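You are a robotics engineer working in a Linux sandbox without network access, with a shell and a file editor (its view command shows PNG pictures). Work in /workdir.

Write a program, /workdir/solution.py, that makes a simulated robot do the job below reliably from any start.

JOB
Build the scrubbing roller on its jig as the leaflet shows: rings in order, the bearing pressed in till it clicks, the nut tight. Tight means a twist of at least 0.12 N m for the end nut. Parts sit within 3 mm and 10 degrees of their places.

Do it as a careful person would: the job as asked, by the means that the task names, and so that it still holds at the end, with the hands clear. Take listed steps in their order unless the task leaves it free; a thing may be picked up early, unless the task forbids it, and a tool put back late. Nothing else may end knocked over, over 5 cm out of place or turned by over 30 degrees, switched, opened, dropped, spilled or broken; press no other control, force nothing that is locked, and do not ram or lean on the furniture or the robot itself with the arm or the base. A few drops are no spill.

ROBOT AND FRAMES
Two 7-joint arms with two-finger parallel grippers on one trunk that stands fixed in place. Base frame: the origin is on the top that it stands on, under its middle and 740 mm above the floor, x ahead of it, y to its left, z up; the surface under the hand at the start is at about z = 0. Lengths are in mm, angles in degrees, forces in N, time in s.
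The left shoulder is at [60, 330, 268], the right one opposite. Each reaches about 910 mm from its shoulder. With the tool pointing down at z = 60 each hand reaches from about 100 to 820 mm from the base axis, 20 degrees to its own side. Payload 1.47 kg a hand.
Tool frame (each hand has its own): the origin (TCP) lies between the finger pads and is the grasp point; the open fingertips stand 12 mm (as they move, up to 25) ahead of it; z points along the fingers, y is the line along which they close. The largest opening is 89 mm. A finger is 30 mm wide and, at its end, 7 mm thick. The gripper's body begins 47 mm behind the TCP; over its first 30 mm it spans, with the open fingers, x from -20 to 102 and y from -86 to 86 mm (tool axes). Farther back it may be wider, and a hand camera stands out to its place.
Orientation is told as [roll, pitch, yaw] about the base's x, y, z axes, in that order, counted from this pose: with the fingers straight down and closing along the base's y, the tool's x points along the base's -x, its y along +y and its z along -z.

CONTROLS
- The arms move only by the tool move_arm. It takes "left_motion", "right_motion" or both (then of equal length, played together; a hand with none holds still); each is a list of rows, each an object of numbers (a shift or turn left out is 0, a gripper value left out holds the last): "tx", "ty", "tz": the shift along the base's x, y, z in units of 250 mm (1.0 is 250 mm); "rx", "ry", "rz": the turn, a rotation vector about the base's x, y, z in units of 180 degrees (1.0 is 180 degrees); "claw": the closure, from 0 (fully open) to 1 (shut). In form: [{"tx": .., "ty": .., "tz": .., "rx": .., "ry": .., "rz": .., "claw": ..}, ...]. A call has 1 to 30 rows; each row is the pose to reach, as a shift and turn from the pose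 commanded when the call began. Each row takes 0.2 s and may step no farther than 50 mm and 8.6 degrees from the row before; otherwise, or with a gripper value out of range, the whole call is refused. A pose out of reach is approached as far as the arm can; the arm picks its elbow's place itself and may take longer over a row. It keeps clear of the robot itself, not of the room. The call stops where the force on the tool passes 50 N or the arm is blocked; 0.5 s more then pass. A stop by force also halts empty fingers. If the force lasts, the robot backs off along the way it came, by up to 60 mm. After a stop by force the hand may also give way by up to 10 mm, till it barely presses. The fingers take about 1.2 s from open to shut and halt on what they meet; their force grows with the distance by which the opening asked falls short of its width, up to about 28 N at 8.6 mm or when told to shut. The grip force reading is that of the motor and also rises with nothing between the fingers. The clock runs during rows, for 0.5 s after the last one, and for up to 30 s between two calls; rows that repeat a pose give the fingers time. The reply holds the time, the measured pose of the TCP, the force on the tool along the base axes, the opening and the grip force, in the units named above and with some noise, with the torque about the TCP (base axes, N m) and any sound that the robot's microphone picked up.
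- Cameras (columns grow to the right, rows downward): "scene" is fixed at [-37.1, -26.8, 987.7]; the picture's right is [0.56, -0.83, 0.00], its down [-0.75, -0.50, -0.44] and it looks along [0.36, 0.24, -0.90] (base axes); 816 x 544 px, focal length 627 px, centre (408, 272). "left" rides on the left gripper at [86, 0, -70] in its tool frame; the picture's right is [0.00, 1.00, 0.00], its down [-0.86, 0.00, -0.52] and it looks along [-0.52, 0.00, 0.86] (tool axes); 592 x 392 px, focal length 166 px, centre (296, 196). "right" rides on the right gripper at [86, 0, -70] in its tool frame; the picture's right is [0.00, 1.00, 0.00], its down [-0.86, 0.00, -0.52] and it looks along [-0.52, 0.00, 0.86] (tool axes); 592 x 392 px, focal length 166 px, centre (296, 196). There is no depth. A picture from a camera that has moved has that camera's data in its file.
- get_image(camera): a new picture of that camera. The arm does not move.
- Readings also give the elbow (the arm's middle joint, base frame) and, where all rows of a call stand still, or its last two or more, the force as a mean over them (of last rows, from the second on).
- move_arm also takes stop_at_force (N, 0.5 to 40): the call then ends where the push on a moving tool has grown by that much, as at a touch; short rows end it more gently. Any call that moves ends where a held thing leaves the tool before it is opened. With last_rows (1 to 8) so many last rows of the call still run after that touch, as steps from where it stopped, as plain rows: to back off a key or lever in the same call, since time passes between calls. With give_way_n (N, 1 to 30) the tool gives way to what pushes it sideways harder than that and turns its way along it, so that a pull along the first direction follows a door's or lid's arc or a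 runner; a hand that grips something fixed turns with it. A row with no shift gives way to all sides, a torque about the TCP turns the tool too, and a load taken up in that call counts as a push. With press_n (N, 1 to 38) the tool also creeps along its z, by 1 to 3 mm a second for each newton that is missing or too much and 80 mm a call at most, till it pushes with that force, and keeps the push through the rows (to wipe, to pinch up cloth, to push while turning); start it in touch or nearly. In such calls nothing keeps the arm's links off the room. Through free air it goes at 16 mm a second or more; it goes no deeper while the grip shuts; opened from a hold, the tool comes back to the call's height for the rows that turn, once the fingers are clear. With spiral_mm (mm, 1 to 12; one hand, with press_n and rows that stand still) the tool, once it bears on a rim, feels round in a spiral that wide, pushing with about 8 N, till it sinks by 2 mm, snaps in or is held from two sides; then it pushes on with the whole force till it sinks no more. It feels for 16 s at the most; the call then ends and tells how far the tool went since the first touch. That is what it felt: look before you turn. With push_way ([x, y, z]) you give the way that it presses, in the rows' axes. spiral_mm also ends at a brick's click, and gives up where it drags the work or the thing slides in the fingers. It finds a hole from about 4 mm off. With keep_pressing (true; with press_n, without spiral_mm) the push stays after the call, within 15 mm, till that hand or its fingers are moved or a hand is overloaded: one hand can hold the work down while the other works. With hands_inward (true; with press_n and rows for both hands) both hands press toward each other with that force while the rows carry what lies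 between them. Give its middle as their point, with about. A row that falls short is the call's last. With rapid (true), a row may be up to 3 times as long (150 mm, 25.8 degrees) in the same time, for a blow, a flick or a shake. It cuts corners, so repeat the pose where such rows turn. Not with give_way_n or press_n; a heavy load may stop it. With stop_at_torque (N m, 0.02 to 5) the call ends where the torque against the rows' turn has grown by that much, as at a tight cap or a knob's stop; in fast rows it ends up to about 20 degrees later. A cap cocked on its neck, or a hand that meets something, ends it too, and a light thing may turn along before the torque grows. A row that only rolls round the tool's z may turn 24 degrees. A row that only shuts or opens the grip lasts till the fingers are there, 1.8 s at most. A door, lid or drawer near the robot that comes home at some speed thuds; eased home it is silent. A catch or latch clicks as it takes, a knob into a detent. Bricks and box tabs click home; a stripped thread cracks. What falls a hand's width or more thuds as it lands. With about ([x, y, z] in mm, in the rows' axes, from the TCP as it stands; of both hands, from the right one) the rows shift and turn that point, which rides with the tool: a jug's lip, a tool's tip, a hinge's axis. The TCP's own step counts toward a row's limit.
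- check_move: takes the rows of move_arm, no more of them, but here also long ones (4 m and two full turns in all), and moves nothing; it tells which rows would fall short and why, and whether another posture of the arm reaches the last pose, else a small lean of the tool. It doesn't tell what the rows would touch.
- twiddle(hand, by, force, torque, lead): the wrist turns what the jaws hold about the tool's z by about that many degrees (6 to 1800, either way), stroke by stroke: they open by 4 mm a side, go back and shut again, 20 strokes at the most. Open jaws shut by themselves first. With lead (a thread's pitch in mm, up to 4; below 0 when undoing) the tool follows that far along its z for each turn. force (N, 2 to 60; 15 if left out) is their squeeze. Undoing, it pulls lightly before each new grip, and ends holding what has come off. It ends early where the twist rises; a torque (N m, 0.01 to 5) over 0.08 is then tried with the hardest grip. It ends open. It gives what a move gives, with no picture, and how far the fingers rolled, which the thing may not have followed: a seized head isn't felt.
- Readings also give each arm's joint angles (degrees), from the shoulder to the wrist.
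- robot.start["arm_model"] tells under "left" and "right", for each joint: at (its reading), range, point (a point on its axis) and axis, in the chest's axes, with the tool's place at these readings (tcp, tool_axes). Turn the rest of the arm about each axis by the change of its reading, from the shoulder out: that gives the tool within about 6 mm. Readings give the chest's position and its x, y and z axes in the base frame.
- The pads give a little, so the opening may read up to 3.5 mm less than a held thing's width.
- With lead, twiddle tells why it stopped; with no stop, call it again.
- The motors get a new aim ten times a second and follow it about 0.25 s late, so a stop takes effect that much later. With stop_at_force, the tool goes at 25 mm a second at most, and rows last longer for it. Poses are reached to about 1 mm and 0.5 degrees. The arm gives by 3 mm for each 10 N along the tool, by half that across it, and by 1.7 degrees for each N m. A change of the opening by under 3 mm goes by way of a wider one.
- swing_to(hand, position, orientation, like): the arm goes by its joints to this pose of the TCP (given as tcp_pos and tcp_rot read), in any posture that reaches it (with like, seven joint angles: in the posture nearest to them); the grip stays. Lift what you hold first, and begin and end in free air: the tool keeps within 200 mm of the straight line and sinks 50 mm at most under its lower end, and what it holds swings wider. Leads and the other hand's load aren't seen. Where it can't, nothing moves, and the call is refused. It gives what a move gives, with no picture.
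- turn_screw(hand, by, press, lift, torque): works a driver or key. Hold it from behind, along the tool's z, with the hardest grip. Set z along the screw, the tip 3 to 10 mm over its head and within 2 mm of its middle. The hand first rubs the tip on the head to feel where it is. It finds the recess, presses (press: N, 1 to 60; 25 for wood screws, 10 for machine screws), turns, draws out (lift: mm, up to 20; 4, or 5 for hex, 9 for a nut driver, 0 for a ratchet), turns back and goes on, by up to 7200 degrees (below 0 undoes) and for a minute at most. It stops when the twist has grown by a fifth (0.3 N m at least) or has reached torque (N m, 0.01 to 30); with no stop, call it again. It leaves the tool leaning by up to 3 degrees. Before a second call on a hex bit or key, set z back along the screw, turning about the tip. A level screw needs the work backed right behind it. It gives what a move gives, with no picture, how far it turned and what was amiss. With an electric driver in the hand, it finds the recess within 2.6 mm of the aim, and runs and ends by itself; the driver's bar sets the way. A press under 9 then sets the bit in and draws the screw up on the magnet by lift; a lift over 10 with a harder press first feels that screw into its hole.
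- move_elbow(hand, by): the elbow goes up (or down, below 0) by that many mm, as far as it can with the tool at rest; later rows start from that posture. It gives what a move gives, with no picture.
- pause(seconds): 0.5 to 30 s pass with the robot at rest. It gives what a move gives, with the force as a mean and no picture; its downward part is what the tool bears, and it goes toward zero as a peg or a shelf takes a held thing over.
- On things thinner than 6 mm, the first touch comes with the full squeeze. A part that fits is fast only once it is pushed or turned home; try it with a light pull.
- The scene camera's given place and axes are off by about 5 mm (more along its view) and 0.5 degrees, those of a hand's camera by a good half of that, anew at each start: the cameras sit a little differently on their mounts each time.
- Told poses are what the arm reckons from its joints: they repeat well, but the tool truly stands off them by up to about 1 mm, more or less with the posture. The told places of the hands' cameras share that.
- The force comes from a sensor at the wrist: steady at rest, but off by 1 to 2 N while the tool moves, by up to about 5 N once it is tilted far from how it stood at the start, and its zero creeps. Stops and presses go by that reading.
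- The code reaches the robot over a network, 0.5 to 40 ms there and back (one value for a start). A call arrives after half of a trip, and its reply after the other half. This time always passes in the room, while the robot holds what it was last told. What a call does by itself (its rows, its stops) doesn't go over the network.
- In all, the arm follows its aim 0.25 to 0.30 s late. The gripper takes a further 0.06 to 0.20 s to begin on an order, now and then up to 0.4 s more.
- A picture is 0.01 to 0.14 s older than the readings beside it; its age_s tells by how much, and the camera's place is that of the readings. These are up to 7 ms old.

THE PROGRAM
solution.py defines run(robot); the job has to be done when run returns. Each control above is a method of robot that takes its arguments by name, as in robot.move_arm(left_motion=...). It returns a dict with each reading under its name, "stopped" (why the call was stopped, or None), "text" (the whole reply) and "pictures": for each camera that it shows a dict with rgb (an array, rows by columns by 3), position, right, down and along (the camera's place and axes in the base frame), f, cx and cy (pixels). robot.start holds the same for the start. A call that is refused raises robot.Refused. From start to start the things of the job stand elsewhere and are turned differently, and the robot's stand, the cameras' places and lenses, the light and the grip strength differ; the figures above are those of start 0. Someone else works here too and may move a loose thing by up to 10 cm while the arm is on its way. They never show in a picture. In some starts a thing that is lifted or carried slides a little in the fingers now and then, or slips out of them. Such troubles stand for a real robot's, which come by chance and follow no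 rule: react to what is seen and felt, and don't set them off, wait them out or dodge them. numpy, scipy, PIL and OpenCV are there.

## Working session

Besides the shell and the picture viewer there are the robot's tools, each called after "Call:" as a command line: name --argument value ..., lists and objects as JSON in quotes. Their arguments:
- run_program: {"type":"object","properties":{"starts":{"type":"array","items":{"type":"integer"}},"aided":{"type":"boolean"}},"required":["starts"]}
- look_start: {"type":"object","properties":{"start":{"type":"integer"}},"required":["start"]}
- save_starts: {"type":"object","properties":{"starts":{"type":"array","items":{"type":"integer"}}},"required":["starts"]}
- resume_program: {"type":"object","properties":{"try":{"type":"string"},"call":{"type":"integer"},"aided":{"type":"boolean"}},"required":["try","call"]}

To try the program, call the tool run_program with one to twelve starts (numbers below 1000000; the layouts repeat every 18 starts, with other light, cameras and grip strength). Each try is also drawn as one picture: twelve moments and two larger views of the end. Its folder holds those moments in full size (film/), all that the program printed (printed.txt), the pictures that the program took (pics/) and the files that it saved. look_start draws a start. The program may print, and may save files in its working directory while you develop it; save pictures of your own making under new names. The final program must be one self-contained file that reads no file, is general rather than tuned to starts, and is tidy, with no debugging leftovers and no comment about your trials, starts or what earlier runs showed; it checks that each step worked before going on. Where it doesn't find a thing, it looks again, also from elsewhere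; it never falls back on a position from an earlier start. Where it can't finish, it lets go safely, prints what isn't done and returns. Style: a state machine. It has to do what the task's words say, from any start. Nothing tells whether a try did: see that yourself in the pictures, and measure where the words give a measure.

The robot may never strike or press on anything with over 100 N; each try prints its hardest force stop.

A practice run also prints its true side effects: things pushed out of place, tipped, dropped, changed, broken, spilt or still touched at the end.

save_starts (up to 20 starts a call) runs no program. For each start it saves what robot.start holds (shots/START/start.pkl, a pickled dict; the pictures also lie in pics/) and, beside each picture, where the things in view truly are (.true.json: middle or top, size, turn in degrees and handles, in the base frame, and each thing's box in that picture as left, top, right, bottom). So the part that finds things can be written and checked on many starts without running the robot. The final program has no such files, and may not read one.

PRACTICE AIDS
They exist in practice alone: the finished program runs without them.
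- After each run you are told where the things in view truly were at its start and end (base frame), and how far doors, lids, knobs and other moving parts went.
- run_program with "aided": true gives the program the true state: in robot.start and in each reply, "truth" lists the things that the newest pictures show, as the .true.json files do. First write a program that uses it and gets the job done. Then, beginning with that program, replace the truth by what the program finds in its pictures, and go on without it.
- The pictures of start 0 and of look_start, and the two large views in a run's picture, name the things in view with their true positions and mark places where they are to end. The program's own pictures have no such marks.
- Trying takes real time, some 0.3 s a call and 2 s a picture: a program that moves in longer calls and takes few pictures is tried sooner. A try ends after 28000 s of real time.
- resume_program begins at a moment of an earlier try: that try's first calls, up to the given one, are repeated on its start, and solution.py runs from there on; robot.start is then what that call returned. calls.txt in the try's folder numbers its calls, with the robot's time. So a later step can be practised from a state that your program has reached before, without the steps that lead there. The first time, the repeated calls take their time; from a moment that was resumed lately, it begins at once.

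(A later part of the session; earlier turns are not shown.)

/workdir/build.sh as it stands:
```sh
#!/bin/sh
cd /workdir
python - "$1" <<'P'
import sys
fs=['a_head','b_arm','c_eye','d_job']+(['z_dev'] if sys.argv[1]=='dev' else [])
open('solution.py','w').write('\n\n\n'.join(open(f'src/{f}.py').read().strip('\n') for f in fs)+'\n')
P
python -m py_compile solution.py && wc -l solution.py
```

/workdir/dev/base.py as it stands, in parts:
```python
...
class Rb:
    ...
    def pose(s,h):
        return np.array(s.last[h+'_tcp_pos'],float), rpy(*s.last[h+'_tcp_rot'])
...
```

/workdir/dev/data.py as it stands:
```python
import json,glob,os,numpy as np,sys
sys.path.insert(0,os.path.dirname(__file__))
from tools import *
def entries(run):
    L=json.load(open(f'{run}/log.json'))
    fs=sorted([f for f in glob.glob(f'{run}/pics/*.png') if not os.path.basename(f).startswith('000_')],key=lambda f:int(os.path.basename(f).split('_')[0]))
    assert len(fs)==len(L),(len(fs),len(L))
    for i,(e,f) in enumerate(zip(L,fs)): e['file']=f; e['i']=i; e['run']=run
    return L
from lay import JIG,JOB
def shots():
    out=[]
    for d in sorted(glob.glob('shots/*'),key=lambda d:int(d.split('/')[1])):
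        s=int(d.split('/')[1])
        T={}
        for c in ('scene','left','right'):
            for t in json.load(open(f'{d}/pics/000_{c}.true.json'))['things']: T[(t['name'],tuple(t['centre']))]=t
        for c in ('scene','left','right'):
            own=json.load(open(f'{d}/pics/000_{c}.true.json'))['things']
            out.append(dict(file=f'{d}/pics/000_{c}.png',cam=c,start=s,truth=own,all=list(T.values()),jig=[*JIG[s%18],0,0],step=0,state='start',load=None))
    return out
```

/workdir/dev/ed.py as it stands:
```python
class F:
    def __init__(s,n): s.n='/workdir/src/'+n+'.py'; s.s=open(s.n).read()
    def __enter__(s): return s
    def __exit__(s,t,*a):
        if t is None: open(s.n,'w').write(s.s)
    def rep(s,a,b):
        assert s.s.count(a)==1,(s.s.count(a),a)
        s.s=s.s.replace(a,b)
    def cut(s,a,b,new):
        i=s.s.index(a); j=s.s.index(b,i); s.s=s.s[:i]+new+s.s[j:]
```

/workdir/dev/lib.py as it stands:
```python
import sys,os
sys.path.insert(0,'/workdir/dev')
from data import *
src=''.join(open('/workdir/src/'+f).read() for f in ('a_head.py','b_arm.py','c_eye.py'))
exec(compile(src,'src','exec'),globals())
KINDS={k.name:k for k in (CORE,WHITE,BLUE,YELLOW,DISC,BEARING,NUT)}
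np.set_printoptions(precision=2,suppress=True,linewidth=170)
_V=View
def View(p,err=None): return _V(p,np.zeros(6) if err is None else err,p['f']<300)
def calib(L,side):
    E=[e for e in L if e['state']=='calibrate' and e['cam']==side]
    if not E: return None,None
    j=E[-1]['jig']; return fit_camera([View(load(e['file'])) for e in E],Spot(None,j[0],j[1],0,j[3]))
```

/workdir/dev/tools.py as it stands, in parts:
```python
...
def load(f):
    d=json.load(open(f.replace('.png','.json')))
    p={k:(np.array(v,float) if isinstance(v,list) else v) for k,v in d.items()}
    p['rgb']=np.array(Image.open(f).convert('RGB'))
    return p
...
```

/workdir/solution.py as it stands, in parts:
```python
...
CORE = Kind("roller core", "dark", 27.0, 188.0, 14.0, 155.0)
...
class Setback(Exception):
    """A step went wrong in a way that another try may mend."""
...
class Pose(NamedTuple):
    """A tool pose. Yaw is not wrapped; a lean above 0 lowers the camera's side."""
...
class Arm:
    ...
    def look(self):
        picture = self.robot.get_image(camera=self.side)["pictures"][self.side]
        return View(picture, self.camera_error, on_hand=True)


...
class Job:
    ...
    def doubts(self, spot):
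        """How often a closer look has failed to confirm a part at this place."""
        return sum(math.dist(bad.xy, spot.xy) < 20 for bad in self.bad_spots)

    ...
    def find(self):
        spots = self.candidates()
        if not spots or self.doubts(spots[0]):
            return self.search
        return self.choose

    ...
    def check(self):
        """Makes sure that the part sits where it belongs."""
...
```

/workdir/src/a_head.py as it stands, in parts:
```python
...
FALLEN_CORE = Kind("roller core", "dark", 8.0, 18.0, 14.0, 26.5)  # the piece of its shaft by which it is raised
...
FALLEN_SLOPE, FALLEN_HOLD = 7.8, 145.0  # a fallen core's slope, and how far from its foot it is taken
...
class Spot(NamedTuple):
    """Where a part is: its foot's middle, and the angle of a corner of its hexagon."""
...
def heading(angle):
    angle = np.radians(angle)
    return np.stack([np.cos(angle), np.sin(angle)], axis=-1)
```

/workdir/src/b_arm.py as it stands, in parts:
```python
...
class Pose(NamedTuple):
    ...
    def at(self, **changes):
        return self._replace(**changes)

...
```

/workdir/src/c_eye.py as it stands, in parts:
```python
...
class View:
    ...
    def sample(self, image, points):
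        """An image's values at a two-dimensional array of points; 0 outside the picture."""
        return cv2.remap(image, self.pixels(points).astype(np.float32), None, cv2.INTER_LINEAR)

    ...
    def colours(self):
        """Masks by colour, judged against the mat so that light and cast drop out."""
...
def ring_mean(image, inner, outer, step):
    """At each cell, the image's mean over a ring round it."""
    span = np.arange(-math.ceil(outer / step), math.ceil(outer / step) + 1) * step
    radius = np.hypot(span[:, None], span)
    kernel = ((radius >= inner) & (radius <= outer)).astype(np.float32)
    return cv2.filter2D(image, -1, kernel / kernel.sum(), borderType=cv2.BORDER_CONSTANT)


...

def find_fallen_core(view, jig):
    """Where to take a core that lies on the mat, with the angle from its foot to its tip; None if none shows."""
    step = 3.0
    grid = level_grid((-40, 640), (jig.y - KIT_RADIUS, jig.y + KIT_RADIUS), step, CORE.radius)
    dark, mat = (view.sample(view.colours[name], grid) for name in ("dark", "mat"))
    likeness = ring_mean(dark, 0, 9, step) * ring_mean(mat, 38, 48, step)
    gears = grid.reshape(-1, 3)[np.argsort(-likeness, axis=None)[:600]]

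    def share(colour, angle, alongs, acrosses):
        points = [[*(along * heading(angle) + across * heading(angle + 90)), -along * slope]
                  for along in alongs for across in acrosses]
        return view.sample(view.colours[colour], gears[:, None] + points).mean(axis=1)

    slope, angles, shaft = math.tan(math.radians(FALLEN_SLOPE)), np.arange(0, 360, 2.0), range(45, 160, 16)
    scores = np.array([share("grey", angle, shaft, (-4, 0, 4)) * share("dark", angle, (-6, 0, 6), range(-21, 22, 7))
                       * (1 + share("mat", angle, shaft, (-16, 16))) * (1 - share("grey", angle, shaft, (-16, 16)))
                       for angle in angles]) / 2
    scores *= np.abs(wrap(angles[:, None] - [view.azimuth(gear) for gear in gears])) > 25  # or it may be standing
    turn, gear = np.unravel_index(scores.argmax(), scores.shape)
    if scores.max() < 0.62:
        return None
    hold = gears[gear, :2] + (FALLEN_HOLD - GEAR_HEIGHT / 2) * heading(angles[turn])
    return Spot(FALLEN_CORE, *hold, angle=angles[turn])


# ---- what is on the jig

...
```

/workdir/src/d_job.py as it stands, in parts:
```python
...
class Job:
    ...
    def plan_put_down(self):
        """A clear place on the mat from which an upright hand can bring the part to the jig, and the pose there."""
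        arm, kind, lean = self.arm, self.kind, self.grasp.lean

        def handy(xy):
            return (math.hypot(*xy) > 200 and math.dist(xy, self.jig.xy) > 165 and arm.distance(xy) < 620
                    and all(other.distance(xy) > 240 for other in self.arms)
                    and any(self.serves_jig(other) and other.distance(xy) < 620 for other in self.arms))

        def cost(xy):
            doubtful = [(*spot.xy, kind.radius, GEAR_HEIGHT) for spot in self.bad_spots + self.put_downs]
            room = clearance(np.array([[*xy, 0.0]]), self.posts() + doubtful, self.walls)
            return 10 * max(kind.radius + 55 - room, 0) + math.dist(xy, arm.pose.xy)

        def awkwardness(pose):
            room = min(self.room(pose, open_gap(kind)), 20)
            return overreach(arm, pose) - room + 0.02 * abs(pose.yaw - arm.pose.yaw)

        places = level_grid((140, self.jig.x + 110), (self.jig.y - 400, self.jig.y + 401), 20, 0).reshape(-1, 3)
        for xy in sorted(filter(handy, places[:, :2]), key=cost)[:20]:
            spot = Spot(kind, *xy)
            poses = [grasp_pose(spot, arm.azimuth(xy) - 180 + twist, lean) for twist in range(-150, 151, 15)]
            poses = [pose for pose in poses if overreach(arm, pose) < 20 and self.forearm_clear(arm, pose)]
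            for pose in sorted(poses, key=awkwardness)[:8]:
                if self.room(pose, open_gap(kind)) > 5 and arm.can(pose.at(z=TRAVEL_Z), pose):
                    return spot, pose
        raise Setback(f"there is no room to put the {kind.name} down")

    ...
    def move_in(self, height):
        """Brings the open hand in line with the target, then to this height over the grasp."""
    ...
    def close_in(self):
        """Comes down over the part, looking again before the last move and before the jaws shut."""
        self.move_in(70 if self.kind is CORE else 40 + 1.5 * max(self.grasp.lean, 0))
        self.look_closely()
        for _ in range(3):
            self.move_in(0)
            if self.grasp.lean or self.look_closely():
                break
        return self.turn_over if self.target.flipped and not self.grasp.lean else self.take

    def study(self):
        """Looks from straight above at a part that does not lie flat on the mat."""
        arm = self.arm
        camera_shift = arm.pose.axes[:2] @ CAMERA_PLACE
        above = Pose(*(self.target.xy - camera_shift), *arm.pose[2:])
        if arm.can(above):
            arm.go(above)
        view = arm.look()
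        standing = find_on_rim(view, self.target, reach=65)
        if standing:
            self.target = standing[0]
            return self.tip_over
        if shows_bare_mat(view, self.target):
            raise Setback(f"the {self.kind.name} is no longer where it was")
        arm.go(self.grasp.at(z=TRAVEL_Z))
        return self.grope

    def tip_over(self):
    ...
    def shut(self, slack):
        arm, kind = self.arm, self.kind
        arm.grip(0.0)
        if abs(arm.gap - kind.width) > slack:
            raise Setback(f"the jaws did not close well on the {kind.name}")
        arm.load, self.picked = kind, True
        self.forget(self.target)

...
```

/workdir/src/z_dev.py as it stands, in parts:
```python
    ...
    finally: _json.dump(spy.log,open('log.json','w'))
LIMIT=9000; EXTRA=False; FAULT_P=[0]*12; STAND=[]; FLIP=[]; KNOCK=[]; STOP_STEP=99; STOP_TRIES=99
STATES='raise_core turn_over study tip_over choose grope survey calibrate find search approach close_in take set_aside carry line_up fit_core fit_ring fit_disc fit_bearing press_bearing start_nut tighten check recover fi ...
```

Call:
run_program --starts '[306,307,308,309,310,311,312,313]' --aided true

```text
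start 306: the program ran to its end; ended at 214 s after 111 calls; force stops 0; side effects: none; picture: runs/039_start306/film.png
truly, at the start (base frame, mm): roller core middle [395.0, 89.0, 94.0], turned 165.0 degrees; climbing ring middle [457.0, 328.0, 8.0], turned -172.0 degrees; blue brush ring middle [197.0, 98.0, 9.0], turned -151.0 degrees; yellow brush ring middle [142.0, 234.0, 9.0], turned 89.0 degrees; blue brush ring middle [235.0, 248.0, 9.0], turned -62.0 degrees; blue brush ring middle [363.0, -171.0, 9.0], turned -142.0 degrees; yellow brush ring middle [361.0, -38.0, 9.0], turned 122.0 degrees; blue brush ring middle [185.0, 404.0, 9.0], turned 37.0 degrees; climbing ring middle [509.0, 82.0, 8.0], turned -73.0 degrees; end disc middle [321.0, 484.0, 8.0], turned 115.0 degrees; roller bearing middle [477.0, 154.0, 4.0], turned -13.0 degrees; end nut middle [305.0, 41.0, 8.0], turned 30.0 degrees; roller leaflet middle [662.0, 206.0, 133.0], turned -89.0 degrees; carton of skimmer baskets middle [655.0, -200.0, 70.0], turned -94.0 degrees; carton of backwash hose middle [655.0, 650.0, 40.0], turned -92.0 degrees
truly, at the end (base frame, mm): roller core middle [350.0, 200.0, 108.0], turned -149.0 degrees; climbing ring middle [457.0, 328.0, 8.0], turned -172.0 degrees; blue brush ring middle [197.0, 98.0, 9.0], turned -151.0 degrees; yellow brush ring middle [142.0, 234.0, 9.0], turned 89.0 degrees; blue brush ring middle [235.0, 248.0, 9.0], turned -62.0 degrees; blue brush ring middle [363.0, -171.0, 9.0], turned -142.0 degrees; yellow brush ring middle [361.0, -41.0, 9.0], turned 121.0 degrees; blue brush ring middle [185.0, 404.0, 9.0], turned 37.0 degrees; climbing ring middle [509.0, 82.0, 8.0], turned -73.0 degrees; end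 disc middle [321.0, 484.0, 8.0], turned 115.0 degrees; roller bearing middle [477.0, 154.0, 4.0], turned -13.0 degrees; end nut middle [305.0, 41.0, 8.0], turned 30.0 degrees; roller leaflet middle [662.0, 206.0, 133.0], turned -89.0 degrees; valve rotor middle [290.0, 890.0, 50.0], turned -60.0 degrees
Setback: KNOCKED.

start 307: the program ran to its end; ended at 222 s after 116 calls; force stops 0; side effects: none; picture: runs/039_start307/film.png
truly, at the start (base frame, mm): roller core middle [478.0, 56.0, 94.0], turned -143.0 degrees; climbing ring middle [224.0, 254.0, 8.0], turned -4.0 degrees; blue brush ring middle [76.0, 100.0, 9.0], turned -54.0 degrees; yellow brush ring middle [356.0, 330.0, 9.0], turned -48.0 degrees; blue brush ring middle [408.0, 516.0, 9.0], turned -2.0 degrees; blue brush ring middle [274.0, -81.0, 9.0], turned -179.0 degrees; yellow brush ring middle [374.0, -108.0, 9.0], turned -59.0 degrees; blue brush ring middle [491.0, 411.0, 9.0], turned -100.0 degrees; climbing ring middle [484.0, 290.0, 8.0], turned 175.0 degrees; end disc middle [232.0, 408.0, 8.0], turned 177.0 degrees; roller bearing middle [263.0, 336.0, 4.0], turned -121.0 degrees; end nut middle [334.0, 80.0, 8.0], turned 158.0 degrees; roller leaflet middle [664.0, 200.0, 133.0], turned -90.0 degrees; carton of skimmer baskets middle [655.0, -200.0, 70.0], turned -94.0 degrees; carton of backwash hose middle [655.0, 650.0, 40.0], turned -92.0 degrees
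truly, at the end (base frame, mm): roller core middle [350.0, 200.0, 108.0], turned 151.0 degrees; climbing ring middle [224.0, 254.0, 8.0], turned -4.0 degrees; blue brush ring middle [76.0, 100.0, 9.0], turned -54.0 degrees; yellow brush ring middle [356.0, 330.0, 9.0], turned -48.0 degrees; blue brush ring middle [408.0, 516.0, 9.0], turned -2.0 degrees; blue brush ring middle [274.0, -81.0, 9.0], turned -179.0 degrees; yellow brush ring middle [374.0, -108.0, 9.0], turned -59.0 degrees; blue brush ring middle [491.0, 411.0, 9.0], turned -100.0 degrees; climbing ring middle [484.0, 290.0, 8.0], turned 175.0 degrees; end disc middle [232.0, 408.0, 8.0], turned 177.0 degrees; roller bearing middle [263.0, 336.0, 4.0], turned -121.0 degrees; end nut middle [334.0, 80.0, 8.0], turned 158.0 degrees; roller leaflet middle [664.0, 200.0, 133.0], turned -90.0 degrees
Setback: KNOCKED.

start 308: the program ran to its end; ended at 212 s after 109 calls; force stops 0; side effects: none; picture: runs/039_start308/film.png
truly, at the start (base frame, mm): roller core middle [231.0, 2.0, 94.0], turned 131.0 degrees; climbing ring middle [155.0, 194.0, 8.0], turned 32.0 degrees; blue brush ring middle [486.0, -206.0, 9.0], turned -68.0 degrees; yellow brush ring middle [221.0, 337.0, 9.0], turned 71.0 degrees; blue brush ring middle [312.0, 461.0, 9.0], turned -33.0 degrees; blue brush ring middle [504.0, 57.0, 9.0], turned -32.0 degrees; yellow brush ring middle [115.0, -2.0, 9.0], turned -168.0 degrees; blue brush ring middle [370.0, 238.0, 9.0], turned -34.0 degrees; climbing ring middle [347.0, -197.0, 8.0], turned 98.0 degrees; end disc middle [423.0, 381.0, 8.0], turned 85.0 degrees; roller bearing middle [527.0, 339.0, 4.0], turned -12.0 degrees; end nut middle [422.0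, 19.0, 8.0], turned -151.0 degrees; roller leaflet middle [665.0, 84.0, 133.0], turned -90.0 degrees; carton of backwash hose middle [655.0, 550.0, 40.0], turned -92.0 degrees
truly, at the end (base frame, mm): roller core middle [350.0, 100.0, 108.0], turned 151.0 degrees; climbing ring middle [155.0, 194.0, 8.0], turned 32.0 degrees; blue brush ring middle [486.0, -206.0, 9.0], turned -68.0 degrees; yellow brush ring middle [221.0, 337.0, 9.0], turned 71.0 degrees; blue brush ring middle [312.0, 461.0, 9.0], turned -33.0 degrees; blue brush ring middle [504.0, 57.0, 9.0], turned -32.0 degrees; yellow brush ring middle [115.0, -2.0, 9.0], turned -168.0 degrees; blue brush ring middle [370.0, 238.0, 9.0], turned -34.0 degrees; climbing ring middle [347.0, -197.0, 8.0], turned 98.0 degrees; end disc middle [423.0, 381.0, 8.0], turned 85.0 degrees; roller bearing middle [527.0, 339.0, 4.0], turned -12.0 degrees; end nut middle [422.0, 19.0, 8.0], turned -151.0 degrees; roller leaflet middle [665.0, 84.0, 133.0], turned -90.0 degrees
Setback: KNOCKED.

start 309: the program ran to its end; ended at 180 s after 94 calls; force stops 0; side effects: none; picture: runs/039_start309/film.png
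truly, at the start (base frame, mm): roller core middle [97.0, 1.0, 94.0], turned 177.0 degrees; climbing ring middle [437.0, -75.0, 8.0], turned -170.0 degrees; blue brush ring middle [337.0, 163.0, 9.0], turned -6.0 degrees; yellow brush ring middle [460.0, 253.0, 9.0], turned 28.0 degrees; blue brush ring middle [349.0, 271.0, 9.0], turned -127.0 degrees; blue brush ring middle [180.0, -150.0, 9.0], turned -65.0 degrees; yellow brush ring middle [44.0, -196.0, 9.0], turned -138.0 degrees; blue brush ring middle [222.0, 259.0, 9.0], turned 134.0 degrees; climbing ring middle [395.0, -259.0, 8.0], turned -107.0 degrees; end disc middle [189.0, 2.0, 8.0], turned -139.0 degrees; roller bearing middle [153.0, 152.0, 4.0], turned 49.0 degrees; end nut middle [356.0, -119.0, 8.0], turned 127.0 degrees; carton of backwash hose middle [605.0, 500.0, 40.0], turned -92.0 degrees; roller leaflet middle [614.0, 50.0, 133.0], turned -90.0 degrees; carton of skimmer baskets middle [605.0, -350.0, 70.0], turned -94.0 degrees
truly, at the end (base frame, mm): roller core middle [300.0, 50.0, 108.0], turned -149.0 degrees; climbing ring middle [437.0, -75.0, 8.0], turned -170.0 degrees; blue brush ring middle [337.0, 163.0, 9.0], turned -6.0 degrees; yellow brush ring middle [460.0, 253.0, 9.0], turned 28.0 degrees; blue brush ring middle [349.0, 271.0, 9.0], turned -127.0 degrees; blue brush ring middle [180.0, -150.0, 9.0], turned -65.0 degrees; yellow brush ring middle [44.0, -196.0, 9.0], turned -138.0 degrees; blue brush ring middle [222.0, 259.0, 9.0], turned 134.0 degrees; climbing ring middle [395.0, -259.0, 8.0], turned -107.0 degrees; end disc middle [189.0, 2.0, 8.0], turned -139.0 degrees; roller bearing middle [153.0, 152.0, 4.0], turned 49.0 degrees; end nut middle [356.0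, -119.0, 8.0], turned 127.0 degrees; roller leaflet middle [614.0, 50.0, 133.0], turned -90.0 degrees
Setback: KNOCKED.

start 310: the program ran to its end; ended at 309 s after 151 calls; force stops 0; side effects: none; picture: runs/039_start310/film.png
truly, at the start (base frame, mm): roller core middle [482.0, 54.0, 94.0], turned -73.0 degrees; climbing ring middle [286.0, 135.0, 8.0], turned 2.0 degrees; blue brush ring middle [227.0, -134.0, 9.0], turned -141.0 degrees; yellow brush ring middle [286.0, -39.0, 9.0], turned 13.0 degrees; blue brush ring middle [467.0, 308.0, 9.0], turned -172.0 degrees; blue brush ring middle [408.0, -173.0, 9.0], turned 103.0 degrees; yellow brush ring middle [163.0, -261.0, 9.0], turned 125.0 degrees; blue brush ring middle [335.0, 241.0, 9.0], turned 173.0 degrees; climbing ring middle [173.0, 144.0, 8.0], turned 57.0 degrees; end disc middle [302.0, 322.0, 8.0], turned -1.0 degrees; roller bearing middle [347.0, 394.0, 4.0], turned -126.0 degrees; end nut middle [400.0, 119.0, 8.0], turned 35.0 degrees; roller leaflet middle [644.0, 63.0, 133.0], turned -92.0 degrees; carton of skimmer baskets middle [655.0, -350.0, 70.0], turned -94.0 degrees
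truly, at the end (base frame, mm): roller core middle [350.0, 50.0, 108.0], turned 32.0 degrees; climbing ring middle [286.0, 135.0, 8.0], turned 2.0 degrees; blue brush ring middle [227.0, -134.0, 9.0], turned -141.0 degrees; yellow brush ring middle [286.0, -39.0, 9.0], turned 13.0 degrees; blue brush ring middle [467.0, 308.0, 9.0], turned -172.0 degrees; blue brush ring middle [408.0, -173.0, 9.0], turned 103.0 degrees; yellow brush ring middle [163.0, -261.0, 9.0], turned 125.0 degrees; blue brush ring middle [335.0, 241.0, 9.0], turned 173.0 degrees; climbing ring middle [173.0, 144.0, 8.0], turned 57.0 degrees; end disc middle [302.0, 322.0, 8.0], turned -1.0 degrees; roller bearing middle [347.0, 394.0, 4.0], turned -126.0 degrees; end nut middle [400.0, 119.0, 8.0], turned 35.0 degrees; roller leaflet middle [647.0, 61.0, 133.0], turned -92.0 degrees
Setback: KNOCKED.
Setback: the hand met something on its way to the roller core.
Setback: the hand met something on its way to the roller core.
Setback: the hand met something on its way to the roller core.

start 311: the program ran to its end; ended at 209 s after 117 calls; force stops 0; side effects: none; picture: runs/039_start311/film.png
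truly, at the start (base frame, mm): roller core middle [344.0, -187.0, 94.0], turned -155.0 degrees; climbing ring middle [175.0, 91.0, 8.0], turned 63.0 degrees; blue brush ring middle [197.0, -20.0, 9.0], turned -72.0 degrees; yellow brush ring middle [115.0, 231.0, 9.0], turned -57.0 degrees; blue brush ring middle [333.0, 209.0, 9.0], turned 128.0 degrees; blue brush ring middle [373.0, -340.0, 9.0], turned 100.0 degrees; yellow brush ring middle [358.0, -65.0, 9.0], turned 79.0 degrees; blue brush ring middle [451.0, 297.0, 9.0], turned -47.0 degrees; end disc middle [447.0, 103.0, 8.0], turned 7.0 degrees; roller bearing middle [273.0, 423.0, 4.0], turned -27.0 degrees; end nut middle [448.0, -116.0, 8.0], turned -154.0 degrees; roller leaflet middle [614.0, 50.0, 133.0], turned -90.0 degrees; carton of skimmer baskets middle [605.0, -350.0, 70.0], turned -94.0 degrees; carton of backwash hose middle [605.0, 500.0, 40.0], turned -92.0 degrees
truly, at the end (base frame, mm): roller core middle [300.0, 50.0, 108.0], turned -149.0 degrees; climbing ring middle [175.0, 91.0, 8.0], turned 63.0 degrees; blue brush ring middle [197.0, -20.0, 9.0], turned -72.0 degrees; yellow brush ring middle [115.0, 231.0, 9.0], turned -57.0 degrees; blue brush ring middle [333.0, 209.0, 9.0], turned 128.0 degrees; blue brush ring middle [373.0, -340.0, 9.0], turned 100.0 degrees; yellow brush ring middle [358.0, -65.0, 9.0], turned 79.0 degrees; blue brush ring middle [451.0, 297.0, 9.0], turned -47.0 degrees; climbing ring middle [61.0, -103.0, 8.0], turned 51.0 degrees; end disc middle [447.0, 103.0, 8.0], turned 7.0 degrees; roller bearing middle [273.0, 423.0, 4.0], turned -27.0 degrees; end nut middle [448.0, -116.0, 8.0], turned -154.0 degrees; roller leaflet middle [614.0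, 50.0, 133.0], turned -90.0 degrees
Setback: KNOCKED.
Setback: the roller core has shifted in the hand.

start 312: the program ran to its end; ended at 336 s after 178 calls; force stops 0; side effects: none; picture: runs/039_start312/film.png
truly, at the start (base frame, mm): roller core middle [366.0, 66.0, 94.0], turned 26.0 degrees; climbing ring middle [150.0, 267.0, 8.0], turned 96.0 degrees; blue brush ring middle [200.0, 104.0, 9.0], turned -66.0 degrees; yellow brush ring middle [279.0, 307.0, 9.0], turned 61.0 degrees; blue brush ring middle [470.0, 156.0, 9.0], turned -121.0 degrees; blue brush ring middle [316.0, -166.0, 9.0], turned 125.0 degrees; yellow brush ring middle [475.0, -39.0, 9.0], turned 53.0 degrees; blue brush ring middle [245.0, 408.0, 9.0], turned -155.0 degrees; climbing ring middle [477.0, 361.0, 8.0], turned -118.0 degrees; end disc middle [387.0, 322.0, 8.0], turned 28.0 degrees; roller bearing middle [345.0, 476.0, 4.0], turned 124.0 degrees; end nut middle [457.0, 37.0, 8.0], turned -162.0 degrees; roller leaflet middle [664.0, 200.0, 133.0], turned -90.0 degrees; carton of skimmer baskets middle [655.0, -200.0, 70.0], turned -94.0 degrees; carton of backwash hose middle [655.0, 650.0, 40.0], turned -92.0 degrees
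truly, at the end (base frame, mm): roller core middle [365.0, 190.0, 24.0], turned -3.0 degrees; climbing ring middle [150.0, 267.0, 8.0], turned 96.0 degrees; blue brush ring middle [200.0, 104.0, 9.0], turned -66.0 degrees; yellow brush ring middle [279.0, 307.0, 9.0], turned 61.0 degrees; blue brush ring middle [470.0, 156.0, 9.0], turned -121.0 degrees; blue brush ring middle [316.0, -166.0, 9.0], turned 125.0 degrees; yellow brush ring middle [475.0, -39.0, 9.0], turned 53.0 degrees; blue brush ring middle [245.0, 408.0, 9.0], turned -155.0 degrees; climbing ring middle [477.0, 361.0, 8.0], turned -118.0 degrees; end disc middle [387.0, 322.0, 8.0], turned 28.0 degrees; roller bearing middle [345.0, 476.0, 4.0], turned 124.0 degrees; end nut middle [457.0, 37.0, 8.0], turned -162.0 degrees; valve rotor middle [290.0, 890.0, 50.0], turned -60.0 degrees
Setback: KNOCKED.
Setback: the roller core is no longer where it was.
Setback: no roller core is to be seen.
Setback: the roller core is no longer where it was.
Setback: no roller core is to be seen.

start 313: the program ran to its end; ended at 237 s after 119 calls; force stops 0; side effects: none; picture: runs/039_start313/film.png
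truly, at the start (base frame, mm): roller core middle [334.0, 84.0, 94.0], turned 120.0 degrees; climbing ring middle [249.0, 466.0, 8.0], turned 149.0 degrees; blue brush ring middle [491.0, -92.0, 9.0], turned 99.0 degrees; yellow brush ring middle [227.0, 48.0, 9.0], turned -94.0 degrees; blue brush ring middle [452.0, 330.0, 9.0], turned 67.0 degrees; blue brush ring middle [321.0, 331.0, 9.0], turned 81.0 degrees; yellow brush ring middle [355.0, -32.0, 9.0], turned -99.0 degrees; blue brush ring middle [349.0, 430.0, 9.0], turned -160.0 degrees; climbing ring middle [355.0, -134.0, 8.0], turned -79.0 degrees; end disc middle [448.0, 71.0, 8.0], turned -118.0 degrees; roller bearing middle [358.0, 563.0, 4.0], turned -108.0 degrees; end nut middle [459.0, 201.0, 8.0], turned -74.0 degrees; roller leaflet middle [619.0, 220.0, 133.0], turned -90.0 degrees; carton of skimmer baskets middle [655.0, -200.0, 70.0], turned -94.0 degrees
truly, at the end (base frame, mm): roller core middle [350.0, 200.0, 108.0], turned -89.0 degrees; climbing ring middle [249.0, 466.0, 8.0], turned 149.0 degrees; yellow brush ring middle [227.0, 48.0, 9.0], turned -94.0 degrees; blue brush ring middle [452.0, 330.0, 9.0], turned 67.0 degrees; blue brush ring middle [321.0, 331.0, 9.0], turned 81.0 degrees; yellow brush ring middle [355.0, -32.0, 9.0], turned -99.0 degrees; blue brush ring middle [349.0, 430.0, 9.0], turned -160.0 degrees; climbing ring middle [355.0, -134.0, 8.0], turned -79.0 degrees; end disc middle [448.0, 71.0, 8.0], turned -118.0 degrees; roller bearing middle [358.0, 563.0, 4.0], turned -108.0 degrees; end nut middle [459.0, 201.0, 8.0], turned -74.0 degrees; roller leaflet middle [621.0, 221.0, 133.0], turned -90.0 degrees; valve rotor middle [290.0, 890.0, 50.0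], turned -60.0 degrees
Setback: KNOCKED.
```

```bash
cd /workdir && for s in 306 307 308 309 310 311 312 313; do echo -n "$s: "; sed -n '/KNOCKED/,$p' runs/039_start$s/dev.txt | grep -E "^\[|^Setb|check:" | cut -c1-60 | sed 's/\[0\] //; s/  */ /g; s/check: .*/x/' | tr '\n' ';'; echo; done; sed -n '/raise_core/,/approach/p' runs/039_start310/dev.txt | grep -v pic | cut -c1-140 | sed 's/F \[.*\] gap/gap/' | head -40
```

```text
306: Setback: KNOCKED.;recover ;find roller core ;search ;raise_core [354.9, -89.7, 0.0, 258.0, 0.0] ;set_aside ;approach [260.0, -98.6, 0.0, 0.0, 0.0] ;approach [255.0, -118.6, 0.0, 0.0, 0.0] ;close_in ;take [255.2, -118.0, 0.0, 47.0, 0.0] ;carry ;line_up ;fit_core [1.8, 0.0, 0.0, 124.9, 0.0, 350.0, 201.4] ;check (real 234s);
307: Setback: KNOCKED.;recover ;find roller core ;search ;raise_core [514.7, 235.3, 0.0, 72.0, 0.0] ;set_aside ;approach [460.0, 59.9, 0.0, 0.0, 0.0] ;approach [465.0, 82.4, 0.0, 0.0, 0.0] ;close_in ;take [465.6, 78.5, 0.0, 45.0, 0.0] ;carry ;line_up ;fit_core [0.1, -0.2, 0.0, -107.2, 0.0, 350.9, 200.6] ;check (real 223s);
308: Setback: KNOCKED.;recover ;find roller core ;search ;raise_core [276.2, 169.2, 0.0, 70.0, 0.0] ;set_aside ;approach [280.0, -60.6, 0.0, 0.0, 0.0] ;approach [280.0, -40.6, 0.0, 0.0, 0.0] ;close_in ;take [281.4, -40.5, 0.0, 56.0, 0.0] ;carry ;line_up ;fit_core [-0.3, 0.2, 0.0, -109.8, 0.0, 349.9, 98.9] ;check (real 216s);
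309: Setback: KNOCKED.;recover ;find roller core ;choose ;approach [97.5, -1.6, 0.0, 0.0, 0.0] ;close_in ;take [99.3, -1.0, 0.0, 59.0, 0.0] ;carry ;line_up ;fit_core [-0.9, 0.4, 0.0, 176.9, 0.0, 301.0, 48.4] ;check (real 193s);
310: Setback: KNOCKED.;recover ;find roller core ;search ;raise_core [527.0, 230.7, 0.0, 90.0, 0.0] ;Setback: the hand met something on its way to the roller cor;recover ;find roller core ;search ;raise_core [522.3, 230.7, 0.0, 92.0, 0.0] ;Setback: the hand met something on its way to the roller cor;recover ;find roller core ;search ;raise_core [522.3, 236.7, 0.0, 92.0, 0.0] ;Setback: the hand met something on its way to the roller cor;recover ;find roller core ;search ;raise_core [522.3, 233.7, 0.0, 92.0, 0.0] ;set_aside ;approach [440.0, 210.7, 0.0, 0.0, 0.0] ;approach [440.0, 240.7, 0.0, 0.0, 0.0] ;close_in ;take [439.8, 239.0, 0.0, 28.0, 0.0] ;carry ;line_up ;fit_core [0.1, 0.4, 0.0, -113.9, 0.0, 350.1, 50.0] ;check (real 332s);
311: Setback: KNOCKED.;recover ;find roller core ;choose ;approach [342.5, -189.2, 0.0, 0.0, 0.0] ;close_in ;take [343.7, -187.8, 0.0, 27.0, 0.0] ;carry ;line_up ;Setback: the roller core has shifted in the hand.;recover ;set_aside ;approach [260.0, -129.2, 0.0, 0.0, 0.0] ;close_in ;take [257.7, -128.8, 0.0, 32.0, 0.0] ;carry ;line_up ;fit_core [-0.7, -0.3, 0.0, 183.4, 0.0, 299.4, 50.8] ;check (real 216s);
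312: Setback: KNOCKED.;recover ;find roller core ;search ;choose ;approach [362.5, 113.2, 0.0, 0.0, 0.0] ;Setback: the roller core is no longer where it was.;recover ;find roller core ;search ;Setback: no roller core is to be seen.;recover ;find roller core ;search ;choose ;approach [360.0, 115.7, 0.0, 0.0, 0.0] ;Setback: the roller core is no longer where it was.;recover ;find roller core ;search ;Setback: no roller core is to be seen.;
313: Setback: KNOCKED.;recover ;find roller core ;search ;raise_core [470.3, -4.8, 0.0, 336.0, 0.0] ;set_aside ;approach [460.0, -199.8, 0.0, 0.0, 0.0] ;approach [480.0, -209.8, 0.0, 0.0, 0.0] ;close_in ;take [479.0, -209.8, 0.0, 2.0, 0.0] ;carry ;line_up ;fit_core [1.3, 0.4, 0.0, 117.9, 0.0, 350.5, 200.2] ;check (real 252s);
[0] raise_core  [527.0, 230.7, 0.0, 90.0, 0.0] 
    147 l [172.5, 639.7, 329.8] [0.2, 0.0, -109.9] gap 43.9 J3 -41   
    152 l [527.1, 243.8, 257.6] [0.2, -0.1, 90.0] gap 43.9 J3 -53   
    154 l [527.3, 244.1, 258.5] [-0.4, 55.1, 95.8] gap 43.9 J3 -68   
    156 l [520.4, 255.3, 257.8] [-0.2, 55.1, 96.0] gap 43.9 J3 -69  {'stop_at_force': 4.0} 
    165 l [521.3, 254.0, 48.9] [-0.1, 54.9, 95.9] gap 43.9 J3 -51  {'stop_at_force': 5} ['stopped in row 22 (left hand): 
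Setback: the hand met something on its way to the roller core.
[0] recover   
    166 l [520.5, 254.5, 49.1] [0.0, 55.0, 95.9] gap 43.9 J3 -51   
    167 l [520.8, 255.3, 257.9] [-0.1, 55.0, 96.0] gap 43.9 J3 -68   
[0] find roller core  
[0] search   
    172 l [172.5, 640.1, 330.3] [0.3, 0.0, -110.0] gap 43.9 J3 -20   
[0] raise_core  [522.3, 230.7, 0.0, 92.0, 0.0] 
    174 l [172.5, 640.1, 330.3] [0.1, 0.0, -110.2] gap 43.9 J3 -20   
    178 l [521.3, 243.6, 258.4] [0.1, 0.2, 92.1] gap 43.9 J3 5   
    181 l [522.0, 243.7, 257.7] [-0.3, 55.2, 91.7] gap 43.9 J3 -8   
    182 l [524.9, 247.5, 258.5] [-0.1, 55.2, 91.9] gap 43.9 J3 -8  {'stop_at_force': 4.0} 
    191 l [525.0, 246.5, 47.0] [-0.4, 54.9, 91.7] gap 43.9 J3 -5  {'stop_at_force': 5} ['stopped in row 22 (left hand): 
Setback: the hand met something on its way to the roller core.
[0] recover   
    192 l [525.1, 246.5, 47.0] [-0.3, 55.0, 91.8] gap 43.9 J3 -5   
    194 l [524.4, 247.6, 258.6] [0.5, 54.8, 92.6] gap 43.9 J3 -6   
[0] find roller core  
[0] search   
    198 l [172.6, 639.7, 329.5] [0.1, 0.2, -109.8] gap 43.9 J3 -2   
[0] raise_core  [522.3, 236.7, 0.0, 92.0, 0.0] 
    200 l [173.0, 639.8, 329.6] [0.0, 0.2, -110.0] gap 43.9 J3 -1   
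    204 l [522.2, 249.4, 257.9] [0.3, -0.3, 91.7] gap 43.9 J3 28   
    207 l [522.1, 250.1, 258.2] [0.0, 55.0, 96.0] gap 43.9 J3 14   
    208 l [520.4, 258.5, 257.6] [0.0, 55.1, 96.1] gap 43.9 J3 13  {'stop_at_force': 4.0} 
    217 l [520.0, 258.0, 50.6] [0.1, 55.0, 96.1] gap 43.9 J3 18  {'stop_at_force': 5} ['stopped in row 22 (left hand): th
Setback: the hand met something on its way to the roller core.
[0] recover   
    218 l [520.3, 258.2, 50.9] [0.1, 55.0, 96.1] gap 43.9 J3 18   
    219 l [519.6, 257.8, 257.8] [0.1, 54.9, 96.3] gap 43.9 J3 17   
[0] find roller core  
[0] search   
    224 l [173.4, 640.6, 330.6] [0.2, 0.1, -110.0] gap 43.9 J3 16   
[0] raise_core  [522.3, 233.7, 0.0, 92.0, 0.0] 
```

```bash
cd /workdir && cat > /tmp/e.py <<'E'
import sys; sys.path.insert(0,'dev')
from ed import F
with F('c_eye') as f:
    f.cut('''    dark, mat = (view.sample(view.colours[name], grid) for name in ("dark", "mat"))
    likeness''','''    scores *= np.abs''','''    dark, steel = view.colours["dark"], view.colours["grey"] - view.colours["white"]
    clear = view.colours["mat"] + view.colours["white"]  # the mat or the jig's plate
    likeness = ring_mean(view.sample(dark, grid), 0, 9, step) * ring_mean(view.sample(clear, grid), 38, 48, step)
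    gears = grid.reshape(-1, 3)[np.argsort(-likeness, axis=None)[:600]]
    slope, angles, shaft = math.tan(math.radians(FALLEN_SLOPE)), np.arange(0, 360, 2.0), range(45, 160, 16)

    def share(mask, angle, alongs, acrosses):
        points = [[*(along * heading(angle) + across * heading(angle + 90)), -along * slope]
                  for along in alongs for across in acrosses]
        return view.sample(mask, gears[:, None] + points).mean(axis=1)

    scores = np.array([share(dark, angle, (-6, 0, 6), range(-21, 22, 7)) * share(steel, angle, shaft, (-4, 0, 4))
                       * share((1 - steel) * (1 + clear) / 2, angle, shaft, (-16, 16)) for angle in angles])
''')
with F('d_job') as f:
    f.rep('''        self.move_in(0)
        self.shut(slack=3.5)
        self.grasp = self.grasp.at(lean=self.grasp.lean - math.copysign(90 + FALLEN_SLOPE, self.grasp.lean))
        return self.set_aside
''','''        return self.grope
''')
    f.rep('''        arm, kind, lean = self.arm, self.kind, self.grasp.lean
''','''        arm, kind, lean = self.arm, self.kind, self.grasp.lean
        if self.target.kind is FALLEN_CORE:
            lean -= math.copysign(90 + FALLEN_SLOPE, lean)
''')
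E
python /tmp/e.py; cat > /tmp/n6.py <<'E'
import sys,time; sys.path.insert(0,'dev')
from lib import *
from multiprocessing import Pool
code=src[src.index('def find_fallen_core'):src.index('# ---- what is on the jig')].replace('if scores.max() < 0.62:','global S; S=scores.max()\n    if False:')
exec(code)
def one(e):
    T=[t for t in e['truth'] or [] if t['name']=='roller core']
    s=find_fallen_core(View(load(e['file'])),Spot(None,*e['jig'][:2]))
    lying=T and T[0]['tilt']>45
    mid=s.xy-51*heading(s.angle)
    ok=bool(lying and math.dist(mid,T[0]['centre'][:2])<20)
    return e['run'][-3:],e['cam'][0],e['state'],bool(lying),ok,round(float(S),2),round(math.dist(mid,T[0]['centre'][:2])) if lying else 0,e['file']
E=[e for r in sorted(glob.glob('runs/039_*')) for e in entries(r) if e['jig'] and e['load'] is None and (e['cam']=='scene' or e['tcp'][2]>240)]
R=Pool(8).map(one,E)
for run in sorted({r[0] for r in R}): print(run,[(r[1],r[5],r[6]) for r in R if r[0]==run and r[3]][:16])
print('false',sorted([(r[5],r[7][9:]) for r in R if not r[4]])[-6:])
E
python /tmp/n6.py
```

```text
306 [('r', 0.55, 91), ('s', 0.52, 11), ('r', 0.41, 6)]
307 [('r', 0.66, 9), ('s', 0.73, 2), ('l', 0.79, 2)]
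308 [('r', 0.59, 6), ('s', 0.61, 6), ('l', 0.97, 1)]
309 []
310 [('r', 0.99, 4), ('s', 0.57, 22), ('l', 1.0, 6), ('l', 0.95, 1), ('s', 0.59, 22), ('l', 0.92, 8), ('l', 0.99, 1), ('s', 0.57, 24), ('l', 0.94, 6), ('l', 1.0, 8), ('s', 0.57, 22), ('l', 0.96, 2)]
311 []
312 [('r', 0.34, 5), ('s', 0.57, 9), ('r', 0.57, 5), ('r', 0.42, 555), ('r', 0.41, 358), ('r', 0.44, 67), ('r', 0.39, 161), ('r', 0.43, 99), ('l', 0.71, 3), ('l', 0.43, 255), ('l', 0.94, 6), ('l', 0.94, 6), ('s', 0.58, 9), ('l', 0.7, 3), ('l', 0.48, 265), ('l', 0.53, 84)]
313 [('r', 0.99, 3), ('s', 0.44, 153), ('r', 0.6, 6), ('r', 0.64, 4)]
false [(0.58, 'start306/pics/048_right.png'), (0.58, 'start308/pics/016_left.png'), (0.59, 'start310/pics/095_scene.png'), (0.67, 'start311/pics/083_right.png'), (0.68, 'start311/pics/021_left.png'), (0.72, 'start310/pics/145_left.png')]
```

```bash
cd /workdir && cat > /tmp/e.py <<'E'
import sys; sys.path.insert(0,'dev')
from ed import F
with F('c_eye') as f:
    f.cut('''    dark, steel = view.colours["dark"]''','''    scores *= np.abs''','''    mat, grey, white, dark = (view.colours[name] for name in ("mat", "grey", "white", "dark"))
    likeness = ring_mean(view.sample(dark, grid), 0, 9, step) * ring_mean(view.sample(mat + white, grid), 38, 48, step)
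    gears = grid.reshape(-1, 3)[np.argsort(-likeness, axis=None)[:600]]
    slope, angles, shaft = math.tan(math.radians(FALLEN_SLOPE)), np.arange(0, 360, 2.0), range(45, 160, 16)

    def share(mask, alongs, acrosses):
        """For each angle and each place of the gear, the mask's mean at these points along and across the core."""
        return np.array([view.sample(mask, gears[:, None] + [
            [*(along * heading(angle) + across * heading(angle + 90)), -along * slope]
            for along in alongs for across in acrosses]).mean(axis=1) for angle in angles])

    on_mat = share(grey, shaft, (-4, 0, 4)) * share((1 - grey + mat) / 2, shaft, (-16, 16))
    on_plate = 0.8 * share(grey - white, shaft, (-4, 0, 4)) * share(mat + white, shaft, (-16, 16))
    scores = share(dark, (-6, 0, 6), range(-21, 22, 7)) * np.maximum(on_mat, on_plate)
''')
E
python /tmp/e.py; python /tmp/n6.py
```

```text
306 [('r', 0.78, 5), ('s', 0.8, 10), ('r', 0.81, 8)]
307 [('r', 0.98, 2), ('s', 1.0, 8), ('l', 1.0, 2)]
308 [('r', 1.0, 3), ('s', 1.0, 7), ('l', 0.97, 1)]
309 []
310 [('r', 1.0, 4), ('s', 0.86, 2), ('l', 1.0, 5), ('l', 0.98, 3), ('s', 0.86, 2), ('l', 1.0, 8), ('l', 0.99, 1), ('s', 0.88, 4), ('l', 1.0, 6), ('l', 1.0, 8), ('s', 0.86, 6), ('l', 1.0, 5)]
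311 []
312 [('r', 0.41, 43), ('s', 0.45, 9), ('r', 0.46, 5), ('r', 0.41, 537), ('r', 0.41, 358), ('r', 0.43, 67), ('r', 0.37, 19), ('r', 0.39, 447), ('l', 0.56, 3), ('l', 0.36, 369), ('l', 0.76, 6), ('l', 0.75, 6), ('s', 0.46, 9), ('l', 0.56, 3), ('l', 0.42, 265), ('l', 0.43, 84)]
313 [('r', 0.99, 3), ('s', 0.44, 12), ('r', 1.0, 9), ('r', 1.0, 3)]
false [(0.55, 'start308/pics/034_right.png'), (0.57, 'start311/pics/010_left.png'), (0.57, 'start311/pics/054_right.png'), (0.67, 'start311/pics/083_right.png'), (0.68, 'start311/pics/021_left.png'), (0.72, 'start310/pics/145_left.png')]
```

```bash
cd /workdir && cat > /tmp/e.py <<'E'
import sys; sys.path.insert(0,'dev')
from ed import F
with F('c_eye') as f:
    f.rep("if scores.max() < 0.62:","if scores.max() < 0.7:")
with F('d_job') as f:
    f.rep('''            self.target = find_fallen_core(view, self.jig) if self.kind is CORE else None
            if self.target:
                return self.raise_core
''','''            fallen = self.kind is CORE and find_fallen_core(view, self.jig)
            if fallen and self.doubts(fallen) < 2:
                self.target = fallen
                return self.raise_core
''')
    f.rep('''        self.target = find_fallen_core(arm.look(), self.jig)
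        if self.target is None:
            raise Setback("the fallen core is not under the hand")
''','''        seen = find_fallen_core(arm.look(), self.jig)
        if seen is None:
            self.bad_spots.append(planned)
            raise Setback("the fallen core is not under the hand")
        self.target = seen
''')
with F('z_dev') as f:
    f.rep("d=heading(R.uniform(0,360))","d=heading(R.uniform(0,360) if R.random()<0.5 else math.degrees(math.atan2(*(job.jig.xy-job.target.xy)[::-1]))+R.uniform(-15,15))")
    f.rep("p=Pose(*(job.target.xy-45*d),190,a.pose.yaw)","p=Pose(*(job.target.xy-45*d),175,a.pose.yaw)")
    f.rep("job.target.xy+60*d),190","job.target.xy+70*d),175")
E
python /tmp/e.py;  ./build.sh dev; sed -i 's/KNOCK=\[\]; STOP_STEP=99; STOP_TRIES=99/KNOCK=[1]; STOP_STEP=1; STOP_TRIES=6/' solution.py; cat > dev/states.sh <<'E'
#!/bin/sh
# states.sh from-pattern runs...
p=$1; shift
for r in "$@"; do echo -n "$r: "; sed -n "/$p/,\$p" $r/dev.txt | grep -E "^\[|^Setb|^The|^Giv|Error" | cut -c1-70 | sed 's/\[[0-9]*\] //; s/  */ /g; s/, 0.0//g; s/fit_\([a-z]*\).*/fit_\1/; s/find.*/find/; s/check.*/check/' | tr '\n' ';'; echo; done
E
chmod +x dev/states.sh
```

```text
1570 solution.py
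```

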